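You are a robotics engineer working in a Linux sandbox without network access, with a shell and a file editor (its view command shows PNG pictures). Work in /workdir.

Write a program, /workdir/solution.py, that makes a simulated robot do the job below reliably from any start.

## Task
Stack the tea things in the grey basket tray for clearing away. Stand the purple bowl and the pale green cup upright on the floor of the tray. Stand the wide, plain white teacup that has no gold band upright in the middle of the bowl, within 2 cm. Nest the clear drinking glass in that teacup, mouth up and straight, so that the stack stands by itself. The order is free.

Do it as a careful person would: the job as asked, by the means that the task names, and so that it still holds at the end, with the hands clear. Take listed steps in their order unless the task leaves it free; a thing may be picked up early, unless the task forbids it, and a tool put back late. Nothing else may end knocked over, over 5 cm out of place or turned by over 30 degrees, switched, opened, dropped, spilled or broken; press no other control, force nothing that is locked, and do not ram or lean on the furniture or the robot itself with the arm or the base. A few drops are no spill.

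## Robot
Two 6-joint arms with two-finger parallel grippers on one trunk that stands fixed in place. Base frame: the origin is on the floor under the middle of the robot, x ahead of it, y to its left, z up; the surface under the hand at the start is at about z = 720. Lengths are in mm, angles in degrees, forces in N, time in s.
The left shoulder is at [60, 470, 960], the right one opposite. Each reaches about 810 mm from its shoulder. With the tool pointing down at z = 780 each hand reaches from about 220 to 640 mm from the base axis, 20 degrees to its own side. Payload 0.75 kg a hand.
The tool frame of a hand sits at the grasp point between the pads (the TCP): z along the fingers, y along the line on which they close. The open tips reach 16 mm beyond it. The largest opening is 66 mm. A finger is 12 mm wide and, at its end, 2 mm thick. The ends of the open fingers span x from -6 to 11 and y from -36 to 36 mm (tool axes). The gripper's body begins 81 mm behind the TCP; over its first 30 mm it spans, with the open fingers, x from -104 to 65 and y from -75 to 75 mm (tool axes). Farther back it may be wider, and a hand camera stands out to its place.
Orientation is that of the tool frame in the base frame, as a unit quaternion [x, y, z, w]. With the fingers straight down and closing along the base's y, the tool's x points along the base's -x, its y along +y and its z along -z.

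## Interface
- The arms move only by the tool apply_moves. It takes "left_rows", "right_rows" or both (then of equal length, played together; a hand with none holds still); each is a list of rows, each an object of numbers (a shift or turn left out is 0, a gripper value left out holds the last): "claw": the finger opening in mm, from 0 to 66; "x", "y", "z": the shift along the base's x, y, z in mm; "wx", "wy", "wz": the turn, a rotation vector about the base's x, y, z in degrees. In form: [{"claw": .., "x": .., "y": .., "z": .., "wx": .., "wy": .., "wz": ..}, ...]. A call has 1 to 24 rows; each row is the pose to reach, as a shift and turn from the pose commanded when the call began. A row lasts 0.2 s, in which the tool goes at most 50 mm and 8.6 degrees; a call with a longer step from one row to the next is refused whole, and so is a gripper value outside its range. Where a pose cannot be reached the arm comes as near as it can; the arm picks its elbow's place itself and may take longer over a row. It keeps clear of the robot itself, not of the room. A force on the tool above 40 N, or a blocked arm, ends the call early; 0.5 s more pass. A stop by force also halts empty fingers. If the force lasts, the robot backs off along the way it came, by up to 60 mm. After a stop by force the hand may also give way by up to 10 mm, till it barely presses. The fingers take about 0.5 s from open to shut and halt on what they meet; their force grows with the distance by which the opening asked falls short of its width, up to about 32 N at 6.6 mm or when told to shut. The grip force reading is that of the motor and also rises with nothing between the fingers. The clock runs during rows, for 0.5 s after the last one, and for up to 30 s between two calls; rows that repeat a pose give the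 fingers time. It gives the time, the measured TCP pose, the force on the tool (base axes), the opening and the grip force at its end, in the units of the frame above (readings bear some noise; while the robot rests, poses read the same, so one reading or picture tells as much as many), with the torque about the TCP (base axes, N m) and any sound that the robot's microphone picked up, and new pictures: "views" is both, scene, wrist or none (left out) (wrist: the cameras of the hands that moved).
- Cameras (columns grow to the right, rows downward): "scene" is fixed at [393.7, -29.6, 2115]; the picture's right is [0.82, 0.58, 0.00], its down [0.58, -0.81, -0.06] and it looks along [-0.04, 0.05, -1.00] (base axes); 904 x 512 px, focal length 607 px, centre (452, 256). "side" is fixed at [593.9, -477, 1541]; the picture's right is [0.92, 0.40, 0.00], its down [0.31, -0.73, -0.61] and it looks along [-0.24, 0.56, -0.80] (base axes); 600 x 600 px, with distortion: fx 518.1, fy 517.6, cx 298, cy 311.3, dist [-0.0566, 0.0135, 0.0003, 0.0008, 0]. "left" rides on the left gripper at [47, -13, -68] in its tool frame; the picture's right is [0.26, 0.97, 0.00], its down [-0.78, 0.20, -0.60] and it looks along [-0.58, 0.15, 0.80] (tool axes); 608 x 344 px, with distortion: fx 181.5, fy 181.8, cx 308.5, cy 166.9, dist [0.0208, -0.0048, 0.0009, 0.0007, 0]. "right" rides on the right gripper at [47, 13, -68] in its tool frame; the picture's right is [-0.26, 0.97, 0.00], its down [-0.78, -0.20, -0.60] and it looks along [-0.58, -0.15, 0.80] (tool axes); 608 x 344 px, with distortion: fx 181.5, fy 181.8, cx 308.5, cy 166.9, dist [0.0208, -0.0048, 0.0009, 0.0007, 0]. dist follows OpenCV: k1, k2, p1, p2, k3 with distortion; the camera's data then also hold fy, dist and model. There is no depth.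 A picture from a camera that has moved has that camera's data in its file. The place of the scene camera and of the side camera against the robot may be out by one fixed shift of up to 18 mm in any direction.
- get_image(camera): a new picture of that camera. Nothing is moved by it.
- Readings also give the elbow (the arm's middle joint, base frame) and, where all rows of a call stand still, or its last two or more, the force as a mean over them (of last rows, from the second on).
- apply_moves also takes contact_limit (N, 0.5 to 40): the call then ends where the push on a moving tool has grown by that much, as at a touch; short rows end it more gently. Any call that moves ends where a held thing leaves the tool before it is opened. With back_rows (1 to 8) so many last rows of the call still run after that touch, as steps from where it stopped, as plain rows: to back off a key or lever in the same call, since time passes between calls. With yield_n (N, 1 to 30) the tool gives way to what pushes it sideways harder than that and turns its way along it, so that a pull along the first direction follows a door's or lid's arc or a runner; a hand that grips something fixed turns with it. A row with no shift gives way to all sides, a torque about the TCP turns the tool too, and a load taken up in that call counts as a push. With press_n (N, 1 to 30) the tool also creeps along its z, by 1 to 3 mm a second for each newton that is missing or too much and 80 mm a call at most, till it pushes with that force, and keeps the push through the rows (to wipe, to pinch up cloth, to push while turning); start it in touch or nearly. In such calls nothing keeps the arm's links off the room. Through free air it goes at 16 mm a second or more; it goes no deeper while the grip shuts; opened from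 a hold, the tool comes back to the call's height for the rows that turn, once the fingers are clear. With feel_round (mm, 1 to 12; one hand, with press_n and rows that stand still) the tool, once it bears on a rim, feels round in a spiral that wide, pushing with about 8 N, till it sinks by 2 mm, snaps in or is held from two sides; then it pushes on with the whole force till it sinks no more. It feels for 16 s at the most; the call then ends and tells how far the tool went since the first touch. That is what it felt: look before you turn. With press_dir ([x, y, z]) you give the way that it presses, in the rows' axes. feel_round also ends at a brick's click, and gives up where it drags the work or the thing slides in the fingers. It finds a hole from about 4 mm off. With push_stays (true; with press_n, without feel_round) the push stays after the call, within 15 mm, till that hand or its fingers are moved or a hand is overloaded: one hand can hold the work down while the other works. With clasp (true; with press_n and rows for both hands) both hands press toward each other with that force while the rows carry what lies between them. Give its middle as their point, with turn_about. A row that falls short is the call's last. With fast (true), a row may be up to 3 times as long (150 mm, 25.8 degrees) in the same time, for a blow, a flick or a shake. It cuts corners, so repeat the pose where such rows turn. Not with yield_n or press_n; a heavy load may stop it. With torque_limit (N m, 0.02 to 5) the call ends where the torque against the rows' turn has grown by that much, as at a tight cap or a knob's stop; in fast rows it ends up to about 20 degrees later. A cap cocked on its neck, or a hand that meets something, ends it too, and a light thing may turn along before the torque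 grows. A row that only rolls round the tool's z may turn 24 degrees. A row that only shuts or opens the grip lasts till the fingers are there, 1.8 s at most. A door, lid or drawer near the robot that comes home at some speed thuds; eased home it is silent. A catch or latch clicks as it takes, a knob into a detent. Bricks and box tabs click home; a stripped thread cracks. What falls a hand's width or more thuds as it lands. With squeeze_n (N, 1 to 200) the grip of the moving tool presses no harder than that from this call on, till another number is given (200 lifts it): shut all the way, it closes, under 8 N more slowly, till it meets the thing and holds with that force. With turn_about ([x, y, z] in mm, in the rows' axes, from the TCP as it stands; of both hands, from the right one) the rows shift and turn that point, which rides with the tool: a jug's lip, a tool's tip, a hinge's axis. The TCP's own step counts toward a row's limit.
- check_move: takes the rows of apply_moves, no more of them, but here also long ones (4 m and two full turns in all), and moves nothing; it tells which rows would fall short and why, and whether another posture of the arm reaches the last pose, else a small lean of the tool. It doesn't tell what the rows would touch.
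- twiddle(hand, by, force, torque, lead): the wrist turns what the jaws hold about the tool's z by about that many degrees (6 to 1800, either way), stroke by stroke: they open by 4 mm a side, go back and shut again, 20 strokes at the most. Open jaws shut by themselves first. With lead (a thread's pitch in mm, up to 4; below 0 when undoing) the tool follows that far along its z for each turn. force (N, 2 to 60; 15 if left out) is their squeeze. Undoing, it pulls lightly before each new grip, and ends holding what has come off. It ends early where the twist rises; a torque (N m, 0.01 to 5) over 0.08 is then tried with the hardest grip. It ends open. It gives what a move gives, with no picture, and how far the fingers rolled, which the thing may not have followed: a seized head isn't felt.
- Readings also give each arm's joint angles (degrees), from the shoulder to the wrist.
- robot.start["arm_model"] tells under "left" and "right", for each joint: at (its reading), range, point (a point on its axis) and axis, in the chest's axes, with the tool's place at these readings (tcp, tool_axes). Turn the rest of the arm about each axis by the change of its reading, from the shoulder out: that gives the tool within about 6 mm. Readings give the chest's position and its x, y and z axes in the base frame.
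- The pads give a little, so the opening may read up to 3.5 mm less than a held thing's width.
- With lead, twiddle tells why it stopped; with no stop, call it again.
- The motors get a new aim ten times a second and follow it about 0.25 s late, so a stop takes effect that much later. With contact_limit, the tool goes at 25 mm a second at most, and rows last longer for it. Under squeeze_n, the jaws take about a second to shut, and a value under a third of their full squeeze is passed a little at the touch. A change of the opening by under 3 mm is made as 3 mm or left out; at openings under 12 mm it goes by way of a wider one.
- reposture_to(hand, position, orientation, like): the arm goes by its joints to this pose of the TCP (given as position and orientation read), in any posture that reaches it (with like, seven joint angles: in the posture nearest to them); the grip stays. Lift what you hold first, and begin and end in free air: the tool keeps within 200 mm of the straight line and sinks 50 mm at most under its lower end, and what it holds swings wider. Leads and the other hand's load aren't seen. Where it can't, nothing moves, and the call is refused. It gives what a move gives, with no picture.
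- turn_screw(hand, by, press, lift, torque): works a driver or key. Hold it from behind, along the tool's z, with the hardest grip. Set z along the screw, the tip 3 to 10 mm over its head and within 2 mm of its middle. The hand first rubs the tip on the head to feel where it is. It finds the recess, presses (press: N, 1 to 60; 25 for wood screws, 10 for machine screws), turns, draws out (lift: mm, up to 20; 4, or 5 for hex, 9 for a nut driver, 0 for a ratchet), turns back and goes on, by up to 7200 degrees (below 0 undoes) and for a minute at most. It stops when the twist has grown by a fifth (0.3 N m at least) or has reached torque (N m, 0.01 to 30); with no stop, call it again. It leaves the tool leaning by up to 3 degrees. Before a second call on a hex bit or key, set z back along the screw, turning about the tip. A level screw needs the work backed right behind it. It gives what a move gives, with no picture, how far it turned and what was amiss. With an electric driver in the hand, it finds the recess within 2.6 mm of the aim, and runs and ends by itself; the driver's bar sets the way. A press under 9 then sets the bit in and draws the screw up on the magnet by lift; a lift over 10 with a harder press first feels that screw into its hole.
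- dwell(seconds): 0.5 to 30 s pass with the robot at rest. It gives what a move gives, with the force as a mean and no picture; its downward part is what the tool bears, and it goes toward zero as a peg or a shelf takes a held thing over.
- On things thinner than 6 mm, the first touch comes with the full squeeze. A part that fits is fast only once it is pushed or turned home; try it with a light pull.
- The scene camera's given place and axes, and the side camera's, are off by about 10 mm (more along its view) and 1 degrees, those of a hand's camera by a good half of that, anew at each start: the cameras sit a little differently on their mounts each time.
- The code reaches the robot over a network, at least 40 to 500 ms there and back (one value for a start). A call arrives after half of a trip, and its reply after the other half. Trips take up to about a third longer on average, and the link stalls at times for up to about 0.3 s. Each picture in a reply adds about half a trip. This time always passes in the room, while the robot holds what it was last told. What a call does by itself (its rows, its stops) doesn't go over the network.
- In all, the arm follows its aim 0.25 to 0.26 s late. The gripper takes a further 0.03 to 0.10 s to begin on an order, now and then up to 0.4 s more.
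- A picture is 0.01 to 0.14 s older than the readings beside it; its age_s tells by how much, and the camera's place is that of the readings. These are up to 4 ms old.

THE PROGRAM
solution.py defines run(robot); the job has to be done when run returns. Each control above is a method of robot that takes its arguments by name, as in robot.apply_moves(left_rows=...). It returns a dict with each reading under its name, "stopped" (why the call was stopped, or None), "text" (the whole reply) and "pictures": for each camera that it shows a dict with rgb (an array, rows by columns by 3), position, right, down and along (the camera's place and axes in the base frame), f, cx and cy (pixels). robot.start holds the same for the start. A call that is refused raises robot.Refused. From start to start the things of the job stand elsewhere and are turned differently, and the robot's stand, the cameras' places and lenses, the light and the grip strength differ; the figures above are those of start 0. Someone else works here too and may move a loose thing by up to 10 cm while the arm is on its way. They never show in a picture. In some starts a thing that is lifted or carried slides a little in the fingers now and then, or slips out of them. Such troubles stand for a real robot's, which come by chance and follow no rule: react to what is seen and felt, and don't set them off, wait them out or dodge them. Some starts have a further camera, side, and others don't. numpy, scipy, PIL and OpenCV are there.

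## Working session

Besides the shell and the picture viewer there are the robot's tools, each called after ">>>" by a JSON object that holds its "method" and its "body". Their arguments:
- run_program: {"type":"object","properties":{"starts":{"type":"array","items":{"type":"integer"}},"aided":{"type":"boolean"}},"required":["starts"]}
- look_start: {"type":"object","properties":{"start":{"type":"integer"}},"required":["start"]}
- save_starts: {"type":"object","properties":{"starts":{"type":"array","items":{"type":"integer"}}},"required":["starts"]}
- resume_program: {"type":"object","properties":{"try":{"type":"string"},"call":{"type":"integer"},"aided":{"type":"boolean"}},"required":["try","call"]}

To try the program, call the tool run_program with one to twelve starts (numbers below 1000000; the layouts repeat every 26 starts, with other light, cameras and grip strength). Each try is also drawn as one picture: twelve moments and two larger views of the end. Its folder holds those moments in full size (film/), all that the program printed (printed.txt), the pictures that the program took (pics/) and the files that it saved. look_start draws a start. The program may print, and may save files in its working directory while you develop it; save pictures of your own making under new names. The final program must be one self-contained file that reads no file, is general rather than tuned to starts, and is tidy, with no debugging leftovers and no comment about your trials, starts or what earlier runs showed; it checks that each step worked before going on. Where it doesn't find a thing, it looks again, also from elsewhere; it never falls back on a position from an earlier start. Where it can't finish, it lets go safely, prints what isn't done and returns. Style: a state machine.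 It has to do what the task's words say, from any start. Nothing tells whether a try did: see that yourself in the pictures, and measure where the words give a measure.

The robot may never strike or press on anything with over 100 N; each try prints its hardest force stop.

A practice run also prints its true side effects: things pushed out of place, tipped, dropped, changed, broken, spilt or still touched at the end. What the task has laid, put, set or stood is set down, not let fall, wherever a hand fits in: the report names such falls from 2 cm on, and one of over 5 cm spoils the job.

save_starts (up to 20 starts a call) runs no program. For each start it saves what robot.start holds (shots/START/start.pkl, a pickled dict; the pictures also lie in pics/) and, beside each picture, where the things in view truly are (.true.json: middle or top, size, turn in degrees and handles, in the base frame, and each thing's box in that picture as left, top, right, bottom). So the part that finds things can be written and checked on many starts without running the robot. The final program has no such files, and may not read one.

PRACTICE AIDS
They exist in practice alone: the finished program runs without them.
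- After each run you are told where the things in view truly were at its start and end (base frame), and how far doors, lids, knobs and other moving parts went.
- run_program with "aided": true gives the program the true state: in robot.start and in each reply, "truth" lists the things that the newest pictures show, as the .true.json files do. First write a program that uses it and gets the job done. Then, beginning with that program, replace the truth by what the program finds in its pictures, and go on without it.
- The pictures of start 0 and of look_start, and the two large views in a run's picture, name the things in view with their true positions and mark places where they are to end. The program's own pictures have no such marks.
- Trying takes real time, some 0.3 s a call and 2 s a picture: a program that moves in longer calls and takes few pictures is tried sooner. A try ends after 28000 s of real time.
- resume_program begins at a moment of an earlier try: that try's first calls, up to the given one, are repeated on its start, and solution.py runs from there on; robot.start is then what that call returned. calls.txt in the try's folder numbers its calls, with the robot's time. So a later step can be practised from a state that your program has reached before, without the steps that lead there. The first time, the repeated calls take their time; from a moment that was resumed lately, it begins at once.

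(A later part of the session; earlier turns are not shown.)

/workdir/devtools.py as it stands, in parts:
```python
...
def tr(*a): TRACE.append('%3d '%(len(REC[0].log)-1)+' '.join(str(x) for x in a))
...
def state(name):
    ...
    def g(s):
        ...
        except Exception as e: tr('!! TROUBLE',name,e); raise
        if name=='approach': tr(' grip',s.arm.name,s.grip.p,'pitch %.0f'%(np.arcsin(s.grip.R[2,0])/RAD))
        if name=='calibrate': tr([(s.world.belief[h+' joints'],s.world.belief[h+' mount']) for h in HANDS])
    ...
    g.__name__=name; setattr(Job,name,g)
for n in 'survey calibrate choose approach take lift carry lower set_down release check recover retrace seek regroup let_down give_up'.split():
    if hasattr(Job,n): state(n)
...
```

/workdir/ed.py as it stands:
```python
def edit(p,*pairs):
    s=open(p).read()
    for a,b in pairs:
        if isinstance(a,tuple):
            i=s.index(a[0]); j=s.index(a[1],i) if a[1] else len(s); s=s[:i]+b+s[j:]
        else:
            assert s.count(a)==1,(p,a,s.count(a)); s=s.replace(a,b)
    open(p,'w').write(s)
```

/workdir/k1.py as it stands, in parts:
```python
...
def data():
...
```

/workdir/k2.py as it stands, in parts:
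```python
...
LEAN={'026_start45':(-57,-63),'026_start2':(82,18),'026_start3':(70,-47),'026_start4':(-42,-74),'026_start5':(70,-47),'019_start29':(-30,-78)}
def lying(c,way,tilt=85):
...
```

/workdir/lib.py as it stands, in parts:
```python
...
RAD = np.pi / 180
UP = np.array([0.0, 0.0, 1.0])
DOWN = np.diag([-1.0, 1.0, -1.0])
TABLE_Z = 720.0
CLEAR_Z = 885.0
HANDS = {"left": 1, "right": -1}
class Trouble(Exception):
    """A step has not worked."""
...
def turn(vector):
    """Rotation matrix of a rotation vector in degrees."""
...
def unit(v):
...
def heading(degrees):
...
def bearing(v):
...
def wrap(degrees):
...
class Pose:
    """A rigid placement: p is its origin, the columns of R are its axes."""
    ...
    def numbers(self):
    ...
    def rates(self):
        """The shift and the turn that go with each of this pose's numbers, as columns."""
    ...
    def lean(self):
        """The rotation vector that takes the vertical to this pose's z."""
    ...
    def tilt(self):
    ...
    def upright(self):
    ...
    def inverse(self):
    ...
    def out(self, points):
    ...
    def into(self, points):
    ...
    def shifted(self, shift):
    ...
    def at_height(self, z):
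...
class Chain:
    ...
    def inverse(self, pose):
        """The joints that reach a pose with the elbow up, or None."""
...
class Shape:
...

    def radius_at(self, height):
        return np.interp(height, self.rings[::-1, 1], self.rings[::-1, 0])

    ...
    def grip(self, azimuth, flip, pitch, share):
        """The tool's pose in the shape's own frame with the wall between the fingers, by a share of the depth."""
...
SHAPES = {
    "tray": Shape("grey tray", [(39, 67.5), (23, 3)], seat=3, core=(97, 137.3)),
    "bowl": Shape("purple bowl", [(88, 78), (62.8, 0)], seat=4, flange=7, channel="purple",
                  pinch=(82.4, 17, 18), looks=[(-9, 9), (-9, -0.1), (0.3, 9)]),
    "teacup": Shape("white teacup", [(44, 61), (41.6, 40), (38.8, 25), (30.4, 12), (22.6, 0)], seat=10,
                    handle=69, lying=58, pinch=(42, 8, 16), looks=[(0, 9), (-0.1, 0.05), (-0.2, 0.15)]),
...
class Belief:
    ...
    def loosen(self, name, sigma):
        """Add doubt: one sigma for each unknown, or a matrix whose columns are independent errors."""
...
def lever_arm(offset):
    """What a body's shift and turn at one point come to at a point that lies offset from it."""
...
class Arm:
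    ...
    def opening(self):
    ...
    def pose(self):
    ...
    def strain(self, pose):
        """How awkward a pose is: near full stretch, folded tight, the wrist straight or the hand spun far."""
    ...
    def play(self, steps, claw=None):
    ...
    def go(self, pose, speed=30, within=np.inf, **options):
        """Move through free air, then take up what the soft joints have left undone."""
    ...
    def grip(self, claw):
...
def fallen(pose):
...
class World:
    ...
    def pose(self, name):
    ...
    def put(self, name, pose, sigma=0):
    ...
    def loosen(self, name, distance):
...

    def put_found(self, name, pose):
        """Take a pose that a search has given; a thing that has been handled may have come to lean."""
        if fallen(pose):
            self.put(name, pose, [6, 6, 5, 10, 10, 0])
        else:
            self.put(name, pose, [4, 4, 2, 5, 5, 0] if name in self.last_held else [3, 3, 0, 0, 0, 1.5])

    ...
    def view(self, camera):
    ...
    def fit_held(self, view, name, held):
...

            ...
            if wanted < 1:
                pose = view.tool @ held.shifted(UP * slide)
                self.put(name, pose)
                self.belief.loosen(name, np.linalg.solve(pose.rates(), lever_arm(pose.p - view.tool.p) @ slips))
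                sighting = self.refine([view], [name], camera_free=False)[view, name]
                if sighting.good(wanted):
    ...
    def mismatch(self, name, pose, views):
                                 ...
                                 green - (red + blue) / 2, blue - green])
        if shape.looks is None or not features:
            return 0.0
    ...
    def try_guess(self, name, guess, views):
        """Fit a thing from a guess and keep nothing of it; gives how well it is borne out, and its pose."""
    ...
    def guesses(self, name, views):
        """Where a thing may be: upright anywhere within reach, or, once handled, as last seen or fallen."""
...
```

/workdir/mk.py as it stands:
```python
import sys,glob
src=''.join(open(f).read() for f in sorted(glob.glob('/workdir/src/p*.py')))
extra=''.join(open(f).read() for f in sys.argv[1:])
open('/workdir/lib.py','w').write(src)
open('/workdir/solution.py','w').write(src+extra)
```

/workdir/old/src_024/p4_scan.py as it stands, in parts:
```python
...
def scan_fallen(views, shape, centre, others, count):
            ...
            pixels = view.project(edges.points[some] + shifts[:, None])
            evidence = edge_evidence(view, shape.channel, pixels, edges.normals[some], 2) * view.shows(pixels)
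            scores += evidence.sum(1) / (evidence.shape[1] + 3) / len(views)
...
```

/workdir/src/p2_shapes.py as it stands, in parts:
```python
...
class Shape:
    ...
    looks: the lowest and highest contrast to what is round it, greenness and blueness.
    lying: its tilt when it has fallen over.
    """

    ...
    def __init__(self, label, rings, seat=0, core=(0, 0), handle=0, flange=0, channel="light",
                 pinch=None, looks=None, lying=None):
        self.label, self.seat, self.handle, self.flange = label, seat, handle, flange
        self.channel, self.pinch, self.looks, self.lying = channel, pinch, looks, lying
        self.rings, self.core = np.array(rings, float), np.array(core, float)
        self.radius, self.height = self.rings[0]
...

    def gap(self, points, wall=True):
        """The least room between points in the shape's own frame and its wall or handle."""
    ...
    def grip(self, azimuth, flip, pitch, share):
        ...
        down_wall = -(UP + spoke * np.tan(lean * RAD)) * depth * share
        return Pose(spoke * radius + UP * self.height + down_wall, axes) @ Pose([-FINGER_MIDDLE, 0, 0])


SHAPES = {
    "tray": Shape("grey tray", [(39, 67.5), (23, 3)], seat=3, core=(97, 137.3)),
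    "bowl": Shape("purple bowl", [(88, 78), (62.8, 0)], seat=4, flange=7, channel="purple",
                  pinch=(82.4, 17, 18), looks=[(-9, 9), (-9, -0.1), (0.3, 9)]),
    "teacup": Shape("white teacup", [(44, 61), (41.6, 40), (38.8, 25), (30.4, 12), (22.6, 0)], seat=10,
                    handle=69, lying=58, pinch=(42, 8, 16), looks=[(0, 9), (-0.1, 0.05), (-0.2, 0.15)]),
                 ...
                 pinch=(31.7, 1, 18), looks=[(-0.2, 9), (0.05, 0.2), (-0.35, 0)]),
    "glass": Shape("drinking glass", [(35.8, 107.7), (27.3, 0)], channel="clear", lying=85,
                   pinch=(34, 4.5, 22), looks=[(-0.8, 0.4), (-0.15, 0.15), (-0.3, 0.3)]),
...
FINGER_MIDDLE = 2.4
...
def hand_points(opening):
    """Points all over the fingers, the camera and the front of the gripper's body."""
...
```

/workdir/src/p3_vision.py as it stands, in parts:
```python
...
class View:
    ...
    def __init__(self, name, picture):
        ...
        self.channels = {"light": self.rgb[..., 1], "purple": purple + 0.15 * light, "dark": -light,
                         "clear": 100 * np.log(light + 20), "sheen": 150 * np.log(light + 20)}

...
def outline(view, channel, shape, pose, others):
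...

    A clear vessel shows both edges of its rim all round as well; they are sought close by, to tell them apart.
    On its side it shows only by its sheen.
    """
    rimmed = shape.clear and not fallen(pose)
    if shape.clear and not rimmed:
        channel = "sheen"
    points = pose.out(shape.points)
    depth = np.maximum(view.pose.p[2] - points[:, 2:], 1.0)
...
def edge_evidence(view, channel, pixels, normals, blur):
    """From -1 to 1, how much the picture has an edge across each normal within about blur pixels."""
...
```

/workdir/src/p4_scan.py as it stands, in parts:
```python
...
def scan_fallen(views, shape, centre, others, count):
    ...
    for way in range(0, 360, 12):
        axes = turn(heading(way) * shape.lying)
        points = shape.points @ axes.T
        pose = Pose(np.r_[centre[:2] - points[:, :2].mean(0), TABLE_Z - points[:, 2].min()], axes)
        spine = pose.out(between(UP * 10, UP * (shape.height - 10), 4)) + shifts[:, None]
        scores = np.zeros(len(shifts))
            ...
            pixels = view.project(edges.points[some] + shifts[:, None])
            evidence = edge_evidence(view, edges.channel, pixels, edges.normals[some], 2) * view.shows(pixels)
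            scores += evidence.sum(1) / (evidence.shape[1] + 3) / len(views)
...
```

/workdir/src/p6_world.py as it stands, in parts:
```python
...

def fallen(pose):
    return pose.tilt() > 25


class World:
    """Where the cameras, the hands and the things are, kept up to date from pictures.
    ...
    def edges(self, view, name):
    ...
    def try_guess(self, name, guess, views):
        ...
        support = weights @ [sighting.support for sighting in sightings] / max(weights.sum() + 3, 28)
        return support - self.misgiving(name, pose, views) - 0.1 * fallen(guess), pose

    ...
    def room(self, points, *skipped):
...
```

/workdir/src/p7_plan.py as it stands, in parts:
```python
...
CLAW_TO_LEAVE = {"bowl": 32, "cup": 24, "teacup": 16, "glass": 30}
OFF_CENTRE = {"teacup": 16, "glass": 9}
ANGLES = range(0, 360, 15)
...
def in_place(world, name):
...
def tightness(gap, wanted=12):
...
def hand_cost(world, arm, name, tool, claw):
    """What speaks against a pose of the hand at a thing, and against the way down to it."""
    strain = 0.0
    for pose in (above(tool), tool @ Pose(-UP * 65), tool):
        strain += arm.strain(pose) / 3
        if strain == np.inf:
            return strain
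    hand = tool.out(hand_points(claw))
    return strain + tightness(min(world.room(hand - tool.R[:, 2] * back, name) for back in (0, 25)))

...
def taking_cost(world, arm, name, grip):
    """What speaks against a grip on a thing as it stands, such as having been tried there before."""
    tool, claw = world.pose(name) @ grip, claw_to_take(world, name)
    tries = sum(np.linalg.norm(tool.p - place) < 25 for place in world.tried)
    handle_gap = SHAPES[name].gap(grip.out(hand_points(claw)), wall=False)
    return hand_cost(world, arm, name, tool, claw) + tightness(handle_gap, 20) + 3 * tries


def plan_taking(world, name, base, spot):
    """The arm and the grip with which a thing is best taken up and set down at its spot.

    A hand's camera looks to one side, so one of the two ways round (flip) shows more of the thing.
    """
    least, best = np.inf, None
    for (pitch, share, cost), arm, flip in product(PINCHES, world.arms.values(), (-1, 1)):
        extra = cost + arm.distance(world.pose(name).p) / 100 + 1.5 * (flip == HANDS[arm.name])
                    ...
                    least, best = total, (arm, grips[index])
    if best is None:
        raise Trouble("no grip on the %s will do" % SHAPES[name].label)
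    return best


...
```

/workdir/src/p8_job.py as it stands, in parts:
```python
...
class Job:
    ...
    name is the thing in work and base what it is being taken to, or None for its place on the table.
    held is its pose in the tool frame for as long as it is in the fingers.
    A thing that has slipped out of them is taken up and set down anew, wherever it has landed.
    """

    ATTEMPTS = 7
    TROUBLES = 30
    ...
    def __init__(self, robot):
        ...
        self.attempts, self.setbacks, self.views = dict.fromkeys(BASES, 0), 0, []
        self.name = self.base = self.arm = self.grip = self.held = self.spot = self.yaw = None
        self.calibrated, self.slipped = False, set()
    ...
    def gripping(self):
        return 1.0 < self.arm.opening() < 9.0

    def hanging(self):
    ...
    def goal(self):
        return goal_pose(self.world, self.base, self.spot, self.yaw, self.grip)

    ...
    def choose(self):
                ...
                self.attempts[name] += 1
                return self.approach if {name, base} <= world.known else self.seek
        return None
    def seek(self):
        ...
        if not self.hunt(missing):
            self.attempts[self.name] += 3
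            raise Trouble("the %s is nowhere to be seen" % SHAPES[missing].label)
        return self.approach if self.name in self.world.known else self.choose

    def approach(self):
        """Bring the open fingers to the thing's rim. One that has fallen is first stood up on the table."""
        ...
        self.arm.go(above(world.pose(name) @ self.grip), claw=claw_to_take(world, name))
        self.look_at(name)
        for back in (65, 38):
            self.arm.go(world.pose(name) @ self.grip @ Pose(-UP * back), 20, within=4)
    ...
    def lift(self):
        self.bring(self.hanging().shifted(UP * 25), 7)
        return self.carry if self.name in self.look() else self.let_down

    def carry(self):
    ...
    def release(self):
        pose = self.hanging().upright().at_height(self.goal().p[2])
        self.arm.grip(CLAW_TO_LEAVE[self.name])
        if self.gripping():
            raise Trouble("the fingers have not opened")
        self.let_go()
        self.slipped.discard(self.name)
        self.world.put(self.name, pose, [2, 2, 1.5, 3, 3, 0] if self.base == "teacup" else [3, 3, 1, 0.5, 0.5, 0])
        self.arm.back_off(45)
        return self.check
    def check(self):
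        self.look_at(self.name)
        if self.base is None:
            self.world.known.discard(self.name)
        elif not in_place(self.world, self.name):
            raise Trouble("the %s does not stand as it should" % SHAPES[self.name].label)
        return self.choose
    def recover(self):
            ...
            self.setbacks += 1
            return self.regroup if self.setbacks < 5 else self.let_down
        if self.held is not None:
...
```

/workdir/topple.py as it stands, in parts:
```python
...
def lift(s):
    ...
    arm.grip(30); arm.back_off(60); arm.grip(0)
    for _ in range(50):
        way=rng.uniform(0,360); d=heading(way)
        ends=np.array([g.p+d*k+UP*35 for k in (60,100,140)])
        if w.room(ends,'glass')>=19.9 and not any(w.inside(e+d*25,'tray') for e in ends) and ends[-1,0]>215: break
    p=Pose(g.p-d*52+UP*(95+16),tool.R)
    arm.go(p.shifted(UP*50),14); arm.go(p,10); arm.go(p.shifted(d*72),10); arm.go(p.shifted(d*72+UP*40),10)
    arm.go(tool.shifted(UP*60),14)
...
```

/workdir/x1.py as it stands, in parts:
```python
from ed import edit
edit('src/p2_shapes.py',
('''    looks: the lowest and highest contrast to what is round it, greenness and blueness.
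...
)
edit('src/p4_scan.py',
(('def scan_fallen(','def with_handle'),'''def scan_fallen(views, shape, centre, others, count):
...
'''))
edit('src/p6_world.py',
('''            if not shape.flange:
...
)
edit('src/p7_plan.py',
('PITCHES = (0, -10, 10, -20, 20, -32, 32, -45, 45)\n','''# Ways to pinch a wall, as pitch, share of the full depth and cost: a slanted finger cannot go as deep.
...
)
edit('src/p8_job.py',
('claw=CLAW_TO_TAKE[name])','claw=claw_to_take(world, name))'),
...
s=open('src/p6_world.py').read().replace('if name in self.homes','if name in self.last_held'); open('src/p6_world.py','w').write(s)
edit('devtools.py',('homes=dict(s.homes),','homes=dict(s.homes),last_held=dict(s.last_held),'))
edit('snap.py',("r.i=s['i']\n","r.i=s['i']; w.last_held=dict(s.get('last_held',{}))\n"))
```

View /workdir/v/a.png

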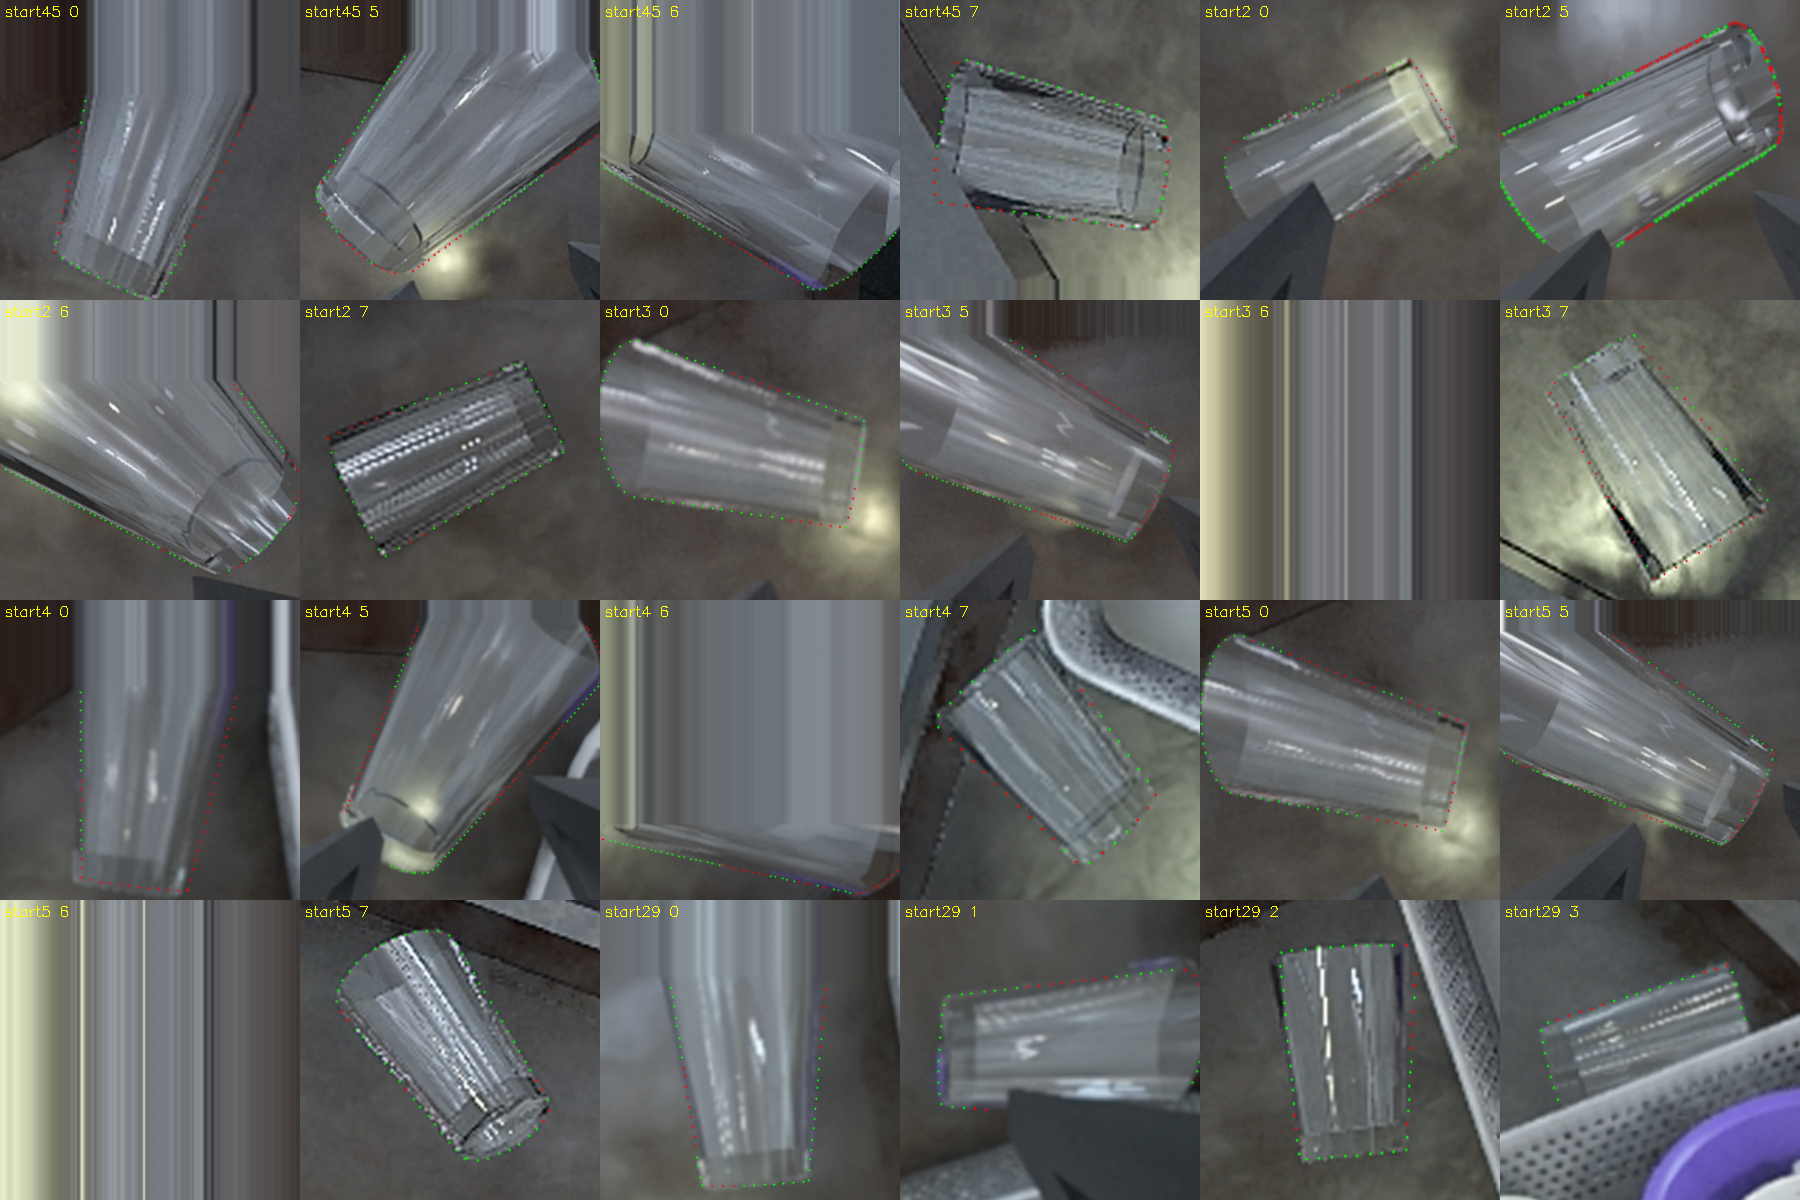

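```bash
cd /workdir; python3 - <<'E'
from ed import edit
edit('src/p6_world.py',
 ('''    def put_found(self, name, pose):
        """Take a pose that a search has given; a thing that has been handled may have come to lean."""
        if fallen(pose):
            self.put(name, pose, [6, 6, 5, 10, 10, 0])
''','''    def put_loosely(self, name, pose, centre, errors):
        """Take a pose that may be out by the columns of errors: shifts, and turns about a centre."""
        self.put(name, pose)
        self.belief.loosen(name, np.linalg.solve(pose.rates(), lever_arm(pose.p - centre) @ errors))

    def put_found(self, name, pose):
        """Take a pose that a search has given.

        A thing that has been handled may have come to lean, and a fallen one may lie on its handle.
        """
        if fallen(pose):
            prop = 4 if SHAPES[name].handle else 0.5
            self.put_loosely(name, pose, SHAPES[name].middle(pose), np.diag([6, 6, prop, 2 * prop, 2 * prop, 8]))
'''),
 ('''                pose = view.tool @ held.shifted(UP * slide)
                self.put(name, pose)
                self.belief.loosen(name, np.linalg.solve(pose.rates(), lever_arm(pose.p - view.tool.p) @ slips))
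''','''                self.put_loosely(name, view.tool @ held.shifted(UP * slide), view.tool.p, slips)
'''),
 ("if shape.looks is None or not features:","if shape.looks is None or not features or shape.clear and fallen(pose):"))
edit('src/p2_shapes.py',
 ("    def radius_at(self, height):","    def middle(self, pose):\n        return pose.out(UP * self.height / 2)\n\n    def radius_at(self, height):"))
E
python3 mk.py; cat > k3.py <<'E'
from k2 import *
import lib
if len(sys.argv)>1:
    _o=lib.outline
    def o2(view,ch,shape,pose,others):
        e=_o(view,ch,shape,pose,others)
        if e.channel=='sheen': e.channel=sys.argv[1]
        return e
    lib.outline=o2
for run,w,V in data():
    name='glass'; w.known.discard(name); w.last_held[name]=w.pose(name).p
    T=np.array(V[-1][0]['truth'][name]['centre']); way=bearing(LEAN[run])
    allv=[v for _,v in V]; base=allv[:2]+allv[-2:]; out=[]
    for vs in (base,base[:3],base[2:3]):
        best={'ok':0,'rev':0,'far':0}
        for g in w.guesses(name,vs):
            sup,p=w.try_guess(name,g,vs); d=np.linalg.norm(p.out(UP*54)-T); a=abs(wrap(bearing(p.lean())-way))
            k='ok' if d<9 and a<8 else 'rev' if d<25 and fallen(p) else 'far'; best[k]=max(best[k],sup)
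        out.append('ok %.2f rev %.2f far %.2f'%tuple(best.values()))
    print(run,' | '.join(out))
E
python3 k3.py; echo; python3 k3.py clear
```

```text
026_start45 ok 0.59 rev 0.35 far 0.15 | ok 0.47 rev 0.36 far 0.17 | ok 0.00 rev 0.00 far 0.36
026_start2 ok 0.44 rev 0.26 far 0.25 | ok 0.54 rev 0.33 far 0.10 | ok 0.61 rev 0.49 far 0.51
026_start3 ok 0.44 rev 0.30 far 0.26 | ok 0.51 rev 0.32 far 0.36 | ok 0.52 rev 0.35 far 0.37
026_start4 ok 0.47 rev 0.34 far 0.20 | ok 0.50 rev 0.36 far 0.32 | ok 0.00 rev 0.00 far 0.51
026_start5 ok 0.55 rev 0.37 far 0.11 | ok 0.47 rev 0.36 far 0.05 | ok 0.73 rev 0.51 far 0.09
019_start29 ok 0.61 rev 0.37 far 0.34 | ok 0.59 rev 0.36 far 0.36 | ok 0.00 rev 0.47 far 0.45

026_start45 ok 0.61 rev 0.34 far 0.29 | ok 0.60 rev 0.33 far 0.22 | ok 0.00 rev 0.00 far 0.27
026_start2 ok 0.51 rev 0.36 far 0.28 | ok 0.51 rev 0.36 far 0.17 | ok 0.74 rev 0.23 far 0.51
026_start3 ok 0.68 rev 0.00 far 0.37 | ok 0.63 rev 0.00 far 0.39 | ok 0.55 rev 0.50 far 0.36
026_start4 ok 0.42 rev 0.42 far 0.20 | ok 0.44 rev 0.40 far 0.34 | ok 0.69 rev 0.52 far 0.47
026_start5 ok 0.61 rev 0.36 far 0.11 | ok 0.67 rev 0.40 far 0.05 | ok 0.76 rev 0.46 far 0.34
019_start29 ok 0.62 rev 0.40 far 0.34 | ok 0.65 rev 0.41 far 0.36 | ok 0.00 rev 0.44 far 0.58
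```

```bash
cd /workdir; python3 - <<'E'
from ed import edit
edit('src/p3_vision.py',
 (''', "sheen": 150 * np.log(light + 20)}''','}'),
 ('''    A clear vessel shows both edges of its rim all round as well; they are sought close by, to tell them apart.
    On its side it shows only by its sheen.
    """
    rimmed = shape.clear and not fallen(pose)
    if shape.clear and not rimmed:
        channel = "sheen"
''','''    Seen into its mouth, a clear vessel shows both edges of its rim all round as well.
    They are sought close by, to tell them apart.
    """
    rimmed = shape.clear and (not fallen(pose) or unit(pose.into(view.pose.p) - UP * shape.height)[2] > 0.5)
'''))
edit('src/p6_world.py',("- 0.1 * fallen(guess)","- 0.05 * fallen(guess)"),
 ('''

def fallen(pose):
    return pose.tilt() > 25
''',''))
edit('src/p2_shapes.py',
 ('''SHAPES = {''','''def fallen(pose):
    return pose.tilt() > 25


SHAPES = {'''),
 ('''    def gap(self, points, wall=True):''','''    def laid(self, point, way):
        """Its pose on its side, with its middle over a point of the table and its mouth pointing that way."""
        axes = turn(heading(way + 90) * self.lying)
        points = self.points @ axes.T
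        return Pose(np.r_[point[:2] - points[:, :2].mean(0), TABLE_Z - points[:, 2].min()], axes)

    def gap(self, points, wall=True):'''))
edit('src/p4_scan.py',
 ('''        axes = turn(heading(way) * shape.lying)
        points = shape.points @ axes.T
        pose = Pose(np.r_[centre[:2] - points[:, :2].mean(0), TABLE_Z - points[:, 2].min()], axes)
''','''        pose = shape.laid(centre, way)
'''),("edge_evidence(view, edges.channel, pixels","edge_evidence(view, shape.channel, pixels"))
edit('src/p7_plan.py',
 ('''    return hand_cost(world, arm, name, tool, claw) + tightness(handle_gap, 20) + 3 * tries''',
  '''    righting = arm.strain(above(pose.upright() @ grip)) / 3 if fallen(pose) else 0
    return hand_cost(world, arm, name, tool, claw) + tightness(handle_gap, 20) + righting + 3 * tries'''),
 ('''    tool, claw = world.pose(name) @ grip, claw_to_take(world, name)
''','''    pose, claw = world.pose(name), claw_to_take(world, name)
    tool = pose @ grip
'''))
E
python3 mk.py; cat > k4.py <<'E'
from k2 import *
from multiprocessing import Pool
for run,w,V in data():
    if run=='026_start2': break
def f(a):
    c,way=a; arm=w.arms['right']; rad=bearing(np.r_[c,0]-arm.chain.shoulder)
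    w.put('glass',SHAPES['glass'].laid(np.array(c),rad+way)); t=time.process_time()
    try:
        arm,g=plan_taking(w,'glass',None,w.homes['glass']); tool=w.pose('glass')@g
        c=taking_cost(w,arm,'glass',g); p=plan_placing(w,arm,'glass',None,w.homes['glass'],g)[0]
        return '%4.1f+%.1f/%2.0f/%2.0f'%(c,p,np.arccos(-g.R[2,2])/RAD,w.room(tool.out(hand_points(30)),'glass')),time.process_time()-t
    except Trouble: return '      -       ',time.process_time()-t
for c in ((320,-240),(320,-290),(380,-300),(435,-254),(275,-316),(240,-230)):
    with Pool(6) as P: r=P.map(f,[(c,way) for way in range(0,360,30)])
    print(c,' '.join(x for x,_ in r),'%.0fs'%max(t for _,t in r))
E
nproc; python3 k4.py
```

```text
2
(320, -240) 26.1+2.1/45/ 4       -              -        10.5+0.7/45/ 2       -              -        48.6+0.9/45/18  4.5+0.7/45/18  0.8+0.6/20/ 9  3.5+0.7/11/ 6  2.1+1.1/32/20 12.6+1.2/45/20 6s
(320, -290) 18.8+2.7/45/12 10.9+1.1/45/17 12.4+1.1/45/ 4 12.0+1.2/ 5/ 1 12.1+0.4/45/ 3       -        52.5+0.9/45/15  6.2+0.6/45/15  0.3+0.6/32/11  0.3+0.7/32/11  0.5+0.9/45/20  9.9+2.0/45/17 6s
(380, -300) 23.2+1.4/45/20  9.5+1.2/45/18  3.7+1.0/45/11  3.5+1.1/11/ 7  0.6+0.8/32/14  1.7+0.5/45/16 38.6+0.7/45/16  2.4+0.6/45/17  2.8+0.8/11/ 7  0.2+0.7/32/12  1.3+1.1/32/20  7.8+2.1/45/20 6s
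(435, -254)       -              -        13.5+2.6/45/ 3 12.4+2.3/32/ 2 10.2+1.0/11/ 4 12.1+2.4/20/ 4 18.2+0.7/45/16 14.5+0.8/20/ 4  3.4+1.1/ 5/ 6  0.3+0.7/32/15  1.3+1.1/45/20       -        6s
(275, -316) 19.8+2.7/45/13 10.8+0.9/45/20  2.8+0.9/32/11       -              -              -              -        14.6+0.7/45/14  1.9+0.6/32/11  0.2+0.6/32/11  3.2+0.9/32/13 12.6+1.0/32/13 5s
(240, -230) 38.4+2.1/45/ 1       -              -              -              -              -              -         8.7+0.6/45/ 8  0.3+0.6/32/11  1.9+0.6/20/ 8  2.9+1.0/32/17 25.6+1.1/32/ 6 5s
```

```bash
cd /workdir; python3 - <<'E'
from ed import edit
edit('src/p7_plan.py',
 ('''    """What speaks against a pose of the hand at a thing, and against the way down to it."""
    strain = 0.0
''','''    """What speaks against a pose of the hand at a thing, and against the way down to it.

    The hand has to slant down steeply enough for the wrist to stay off the table.
    """
    if tool.R[2, 2] > -0.55:
        return np.inf
    strain = 0.0
'''),
 ('''    handle_gap = SHAPES[name].gap(grip.out(hand_points(claw)), wall=False)
    righting = arm.strain(above(pose.upright() @ grip)) / 3 if fallen(pose) else 0
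    return hand_cost(world, arm, name, tool, claw) + tightness(handle_gap, 20) + righting + 3 * tries''',
 '''    cost = hand_cost(world, arm, name, tool, claw) + 3 * tries
    if cost < np.inf and fallen(pose):
        cost += arm.strain(above(pose.upright() @ grip)) / 3
    return cost + tightness(SHAPES[name].gap(grip.out(hand_points(claw)), wall=False), 20)'''))
E
python3 mk.py; sed -i 's/range(0,360,30)/list(range(0,180,30))+list(range(195,331,15))/; s/Pool(6)/Pool(2)/; s#%4.1f+%.1f/%2.0f/%2.0f#%4.1f+%.1f/%2.0f/%2.0f#' k4.py; python3 k4.py
```

```text
(320, -240) 26.1+2.1/45/ 4       -              -        10.5+0.7/45/ 2       -              -        99.0+2.7/45/13 57.1+2.4/45/20 17.3+1.1/32/16  0.5+0.8/45/20  1.0+1.1/32/20  0.7+1.0/32/20  0.7+1.1/32/20  2.1+1.1/32/20  5.9+1.2/45/20 12.6+1.2/45/20 1s
(320, -290) 22.5+1.2/45/20 10.9+1.1/45/17 12.4+1.1/45/ 4  7.1+2.1/45/ 5       -              -        51.8+1.0/45/11 25.1+0.9/45/20  7.9+0.8/45/20  0.9+0.8/45/20  0.2+0.8/45/20  1.0+1.2/32/19  0.3+0.9/45/20  0.5+0.9/45/20  5.4+1.0/32/ 9  9.9+2.0/45/17 1s
(380, -300) 23.2+1.4/45/20  9.5+1.2/45/18  3.7+1.0/45/11  3.2+1.2/45/14  1.2+0.8/45/20 43.9+1.1/32/19 77.4+1.3/32/20 48.0+1.2/32/20 11.1+1.9/45/20  2.0+1.0/32/15  0.6+1.0/32/20  0.6+1.0/32/20  0.7+1.0/32/20  1.3+1.1/32/20  2.4+2.0/45/20  7.8+2.1/45/20 1s
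(435, -254)       -              -        13.5+2.6/45/ 3 12.8+2.7/45/ 1  5.8+1.1/32/17       -              -              -        12.3+1.2/32/17  0.6+0.9/32/20  0.4+0.9/32/20  0.4+0.9/32/20  0.8+1.1/32/17  1.3+1.1/45/20  5.4+2.4/45/13       -        1s
(275, -316) 29.6+1.4/32/19 16.1+1.1/45/13  4.0+1.0/45/13       -              -              -              -        44.4+1.1/45/ 4 19.0+0.9/45/16  6.0+0.8/45/20  1.0+0.8/45/20  0.3+0.8/45/20  0.4+0.9/45/20  1.9+0.9/45/20  5.8+1.0/45/20 12.1+1.0/45/20 1s
(240, -230) 38.4+2.1/45/ 1       -              -              -              -              -              -        34.3+1.0/45/ 2 17.4+0.9/45/ 2  5.0+1.9/45/13  1.0+0.9/45/20  1.2+1.1/32/19  0.5+1.0/45/20  2.0+1.0/45/20  7.2+1.1/45/ 9 30.9+2.3/45/ 4 1s
```

```bash
cd /workdir; python3 - <<'E'
from ed import edit
edit('src/p2_shapes.py',
 ("    lying: its tilt when it has fallen over.\n","    lying: its tilt when it has fallen over. waist: a height at which it fits between the open fingers.\n"),
 ("pinch=None, looks=None, lying=None):","pinch=None, looks=None, lying=None, waist=None):"),
 ("        self.channel, self.pinch, self.looks, self.lying = channel, pinch, looks, lying\n",
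  "        self.channel, self.pinch, self.looks, self.lying, self.waist = channel, pinch, looks, lying, waist\n"),
 ("""Pose([-FINGER_MIDDLE, 0, 0])

""",'''Pose([-FINGER_MIDDLE, 0, 0])

    def across(self, pose, flip, pitch):
        """The tool's pose with the fingers either side of the vessel's waist, as it lies."""
        axes = turn(UP * (bearing(pose.R[:, 2]) + 90 + 90 * flip)) @ DOWN @ turn([0, pitch, 0])
        return Pose(pose.out(UP * self.waist), axes) @ Pose([-FINGER_MIDDLE, 0, 0])

'''),
 ('channel="clear", lying=85,','channel="clear", lying=85, waist=26,'))
edit('src/p7_plan.py',
 ('OFF_CENTRE =','CLAW_WIDE = 66\nOFF_CENTRE ='),
 ('''    """The arm and the grip with which a thing is best taken up and set down at its spot.
''','''    """The cost, the arm and the grip of the best way to take a thing up and set it down at its spot.
'''),
 ("    least, best = np.inf, None\n","    least, best = np.inf, (None, None)\n"),
 ('''    if best is None:
        raise Trouble("no grip on the %s will do" % SHAPES[name].label)
    return best
''','''    return (least, *best)


def plan_turning(world, name):
    """The cost, the arm, the grip and the goal of the best way to turn a lying thing so that it can be stood up.

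    For that it has to lie across the arm's way, with its mouth to the arm's own side.
    """
    shape, pose, home, options = SHAPES[name], world.pose(name), world.homes[name], []
    for arm, way, flip, pitch in product(world.arms.values(), (90, 105, 120), (-1, 1), (-30, 0, 30)):
        laid = shape.laid(home, bearing(home - arm.chain.shoulder) + way * HANDS[arm.name])
        taking, laying = shape.across(pose, flip, pitch), shape.across(laid, flip, pitch)
        cost = 15 + (abs(way - 105) + abs(pitch)) / 20 - flip
        cost += sum(hand_cost(world, arm, name, tool, CLAW_WIDE) for tool in (taking, laying))
        cost += tightness(world.room(laid.out(shape.points) + UP * 20, name), 20)
        grip = pose.inverse() @ taking
        options.append((cost, arm, grip, laying @ grip.inverse()))
    return min(options, key=lambda option: option[0])
'''))
edit('src/p8_job.py',
 ('''    held is its pose in the tool frame for as long as it is in the fingers.
''','''    held is its pose in the tool frame for as long as it is in the fingers.
    laid is its goal if it is only being turned round on its side, else None.
'''),
 ("ATTEMPTS = 7","ATTEMPTS = 10"),
 ("self.attempts[self.name] += 3","self.attempts[self.name] += 4"),
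 ("self.grip = self.held = self.spot = self.yaw = None","self.grip = self.held = self.spot = self.yaw = self.laid = None"),
 ('''        return 1.0 < self.arm.opening() < 9.0
''','''        least, most = (45, 63) if self.laid else (1, 9)
        return least < self.arm.opening() < most

    def open_up(self):
        self.arm.grip(CLAW_WIDE if self.laid else CLAW_TO_LEAVE[self.name])
'''),
 ("        return goal_pose(self.world, self.base,","        return self.laid or goal_pose(self.world, self.base,"),
 (('''    def approach(self):''','''        self.look_at(name)
        for back in'''),'''    def plan(self):
        """Pick the arm and the grip. A fallen thing is first stood up on the table, and turned round for that."""
        world, name, shape = self.world, self.name, SHAPES[self.name]
        if fallen(world.pose(name)):
            self.base = None
        options = [(*plan_taking(world, name, self.base, spot_for(world, name, self.base)), None)]
        if fallen(world.pose(name)) and shape.waist:
            options.append(plan_turning(world, name))
        cost, self.arm, self.grip, self.laid = min(options, key=lambda option: option[0])
        if cost == np.inf:
            raise Trouble("no grip on the %s will do" % shape.label)
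        return self.approach

    def approach(self):
        """Bring the open fingers near the thing, under the eye of the hand's camera."""
        world, name = self.world, self.name
        world.tried.append(world.pose(name).out(self.grip.p))
        self.arm.go(above(world.pose(name) @ self.grip), claw=CLAW_WIDE if self.laid else claw_to_take(world, name))
'''),
 ("return self.approach if {name, base} <= world.known else self.seek","return self.plan if {name, base} <= world.known else self.seek"),
 ("return self.approach if self.name in self.world.known else self.choose","return self.plan if self.name in self.world.known else self.choose"),
 ('''        return self.carry if self.name in self.look() else self.let_down
''','''        if self.laid:
            return self.turn_round
        return self.carry if self.name in self.look() else self.let_down

    def turn_round(self):
        for pose in (self.hanging(), self.laid):
            self.bring(pose.at_height(CLEAR_Z - 30), 14)
        self.bring(self.laid.shifted(UP * 12), 10, within=2.5)
        return self.set_down
'''),
 ('''        pose = self.hanging().upright().at_height(self.goal().p[2])
        self.arm.grip(CLAW_TO_LEAVE[self.name])
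''','''        pose = Pose(self.hanging().p, self.goal().R).at_height(self.goal().p[2])
        self.open_up()
'''),
 ('''        self.world.put(self.name, pose, [2, 2, 1.5, 3, 3, 0] if self.base == "teacup" else [3, 3, 1, 0.5, 0.5, 0])
''','''        if self.laid:
            self.world.put_found(self.name, pose)
        elif self.base == "teacup":
            self.world.put(self.name, pose, [2, 2, 1.5, 3, 3, 0])
        else:
            self.world.put(self.name, pose, [3, 3, 1, 0.5, 0.5, 0])
'''),
 ('''        if self.base is None:
            self.world.known.discard(self.name)
        elif not in_place(self.world, self.name):
''','''        if self.base is None and SHAPES[self.name].handle:
            self.world.known.discard(self.name)
        if self.base is not None and not in_place(self.world, self.name):
'''),
 ("return self.regroup if self.setbacks < 5 else self.let_down","return self.let_down if self.laid or self.setbacks >= 5 else self.regroup"),
 ('''            self.let_go()
            self.arm.grip(CLAW_TO_LEAVE[self.name])
''','''            self.let_go()
            self.open_up()
'''))
edit('devtools.py',("choose approach take","choose plan turn_round approach take"),("if name=='approach': tr(' grip',s.arm.name,s.grip.p,","if name=='plan': tr(' grip',s.arm.name,s.grip.p,'laid' if s.laid else '',"))
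edit('topple.py',
 ("    p=Pose(g.p-d*52+UP*(95+16),tool.R)","    p=Pose(g.p-d*52+UP*(102+16),tool.R)"),
 ("arm.go(p.shifted(d*72),10); arm.go(p.shifted(d*72+UP*40),10)","arm.play([np.r_[d*k,0,0,0] for k in (20,45,70,85,85)]); arm.go(p.shifted(d*72+UP*40),10)"),
 ("and ends[-1,0]>215: break","and ends[-1,0]>205: break"),
 ("range(50)","range(200)"))
E
python3 mk.py devtools.py topple.py; cat > k5.py <<'E'
from k2 import *
for run,w,V in data():
    T=np.array(V[-1][0]['truth']['glass']['centre']); w.put('glass',lying(T,bearing(LEAN[run]))); t=time.process_time()
    c,arm,g,l=plan_turning(w,'glass'); c2=plan_taking(w,'glass',None,w.homes['glass'])[0]
    print(run,'%.1f %.1f'%(c,c2),arm.name,(w.pose('glass')@g).R[:,2],l.numbers(),'%.0fs'%(time.process_time()-t))
E
python3 k5.py
```

```text
026_start45 34.6 inf right [ -0.4   0.3  -0.9] [304.4 -192.4 747.2  76.7  36.7 157.7] 1s
026_start2 19.8 10.9 right [ -0.0   0.0  -1.0] [293.8 -192.3 747.2  75.9  38.2  14.3] 1s
026_start3 27.5 inf right [ -0.0   0.0  -1.0] [300.0 -188.6 747.2  76.1  37.9  60.3] 1s
026_start4 inf inf left [ -0.4   0.2  -0.9] [272.9 -308.9 747.2 -27.8  80.3 -131.3] 1s
026_start5 inf inf left [ -0.3  -0.4  -0.9] [263.7 -255.5 747.2 -28.7  80.0 143.6] 1s
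019_start29 18.2 inf right [  0.0   0.0  -1.0] [300.3 -189.9 747.2  76.2  37.7 137.4] 1s
```

```bash
cd /workdir; python3 - <<'E'
from ed import edit
edit('src/p7_plan.py',
 (('''    for arm, way, flip, pitch in product(world.arms.values(), (90''','''        grip = pose.inverse() @ taking'''),
'''    for arm, flip, pitch, aside in product(world.arms.values(), (-1, 1), (-35, -20, 0, 20, 35), (25, 50)):
        way = bearing(home - arm.chain.shoulder) + 100 * HANDS[arm.name]
        laid = shape.laid(home + heading(way) * aside, way)
        taking, laying = shape.across(pose, flip, pitch), shape.across(laid, flip, pitch)
        cost = 15 + (aside + abs(pitch)) / 20 - flip
        cost += sum(hand_cost(world, arm, name, tool, CLAW_WIDE) for tool in (taking, laying))
        cost += tightness(world.room(laid.out(shape.points) + UP * 20, name), 20)
'''))
E
python3 mk.py devtools.py topple.py; cat >> k5.py <<'E'
    sh=SHAPES['glass']; arm=w.arms['right']
    print('   ',[(f,p,round(float(hand_cost(w,arm,'glass',sh.across(w.pose('glass'),f,p),66)),1),round(w.room(sh.across(w.pose('glass'),f,p).out(hand_points(66)),'glass'))) for f in (-1,1) for p in (-35,-20,0,20,35)])
    if c<np.inf: w.put('glass',l); print('    then %.1f'%plan_taking(w,'glass',None,w.homes['glass'])[0])
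E
python3 k5.py
```

```text
026_start45 34.4 inf right [ -0.3   0.2  -0.9] [313.0 -216.2 747.2  73.2  43.3 162.7] 1s
    [(-1, -35, 7.3, 12), (-1, -20, 21.4, 1), (-1, 0, inf, -21), (-1, 20, inf, -63), (-1, 35, inf, -71), (1, -35, inf, -44), (1, -20, inf, -36), (1, 0, inf, -18), (1, 20, 12.9, 5), (1, 35, 5.6, 12)]
    then 9.7
026_start2 21.5 10.9 right [  0.1  -0.3  -0.9] [302.8 -215.8 747.2  72.3  44.7  19.3] 1s
    [(-1, -35, 1.7, 13), (-1, -20, 2.0, 12), (-1, 0, 5.6, 13), (-1, 20, 9.6, 12), (-1, 35, 10.4, 13), (1, -35, 11.5, 13), (1, -20, 9.8, 12), (1, 0, 4.8, 13), (1, 20, 0.6, 12), (1, 35, inf, 13)]
    then 9.8
026_start3 29.3 inf right [ -0.0   0.0  -1.0] [309.0 -212.2 747.2  72.5  44.3  65.3] 1s
    [(-1, -35, inf, 13), (-1, -20, inf, 12), (-1, 0, inf, -6), (-1, 20, inf, -18), (-1, 35, inf, -21), (1, -35, inf, -1), (1, -20, inf, 5), (1, 0, 12.9, 13), (1, 20, 11.6, 1), (1, 35, inf, 4)]
    then 9.9
026_start4 37.5 inf right [ -0.3   0.2  -0.9] [322.1 -288.0 747.2  77.6  34.8 143.7] 1s
    [(-1, -35, 5.2, 7), (-1, -20, 13.3, 3), (-1, 0, inf, -20), (-1, 20, inf, -48), (-1, 35, inf, -53), (1, -35, inf, -22), (1, -20, inf, -12), (1, 0, inf, -1), (1, 20, 14.8, 1), (1, 35, 5.5, 5)]
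    then 9.5
026_start5 31.6 inf right [ -0.0   0.0  -1.0] [298.8 -213.2 747.2  71.7  45.6  66.3] 1s
    [(-1, -35, inf, 11), (-1, -20, inf, 12), (-1, 0, inf, -7), (-1, 20, inf, -19), (-1, 35, inf, -22), (1, -35, inf, -2), (1, -20, inf, 4), (1, 0, 13.6, 13), (1, 20, 11.1, 2), (1, 35, inf, 0)]
    then 9.9
019_start29 20.1 inf right [  0.0   0.0  -1.0] [309.1 -213.5 747.2  72.6  44.2 142.4] 1s
    [(-1, -35, 1.5, 13), (-1, -20, 1.2, 12), (-1, 0, 2.3, 8), (-1, 20, inf, 3), (-1, 35, inf, -1), (1, -35, inf, -1), (1, -20, inf, -1), (1, 0, 3.4, 6), (1, 20, 0.0, 12), (1, 35, 0.0, 13)]
    then 10.0
```

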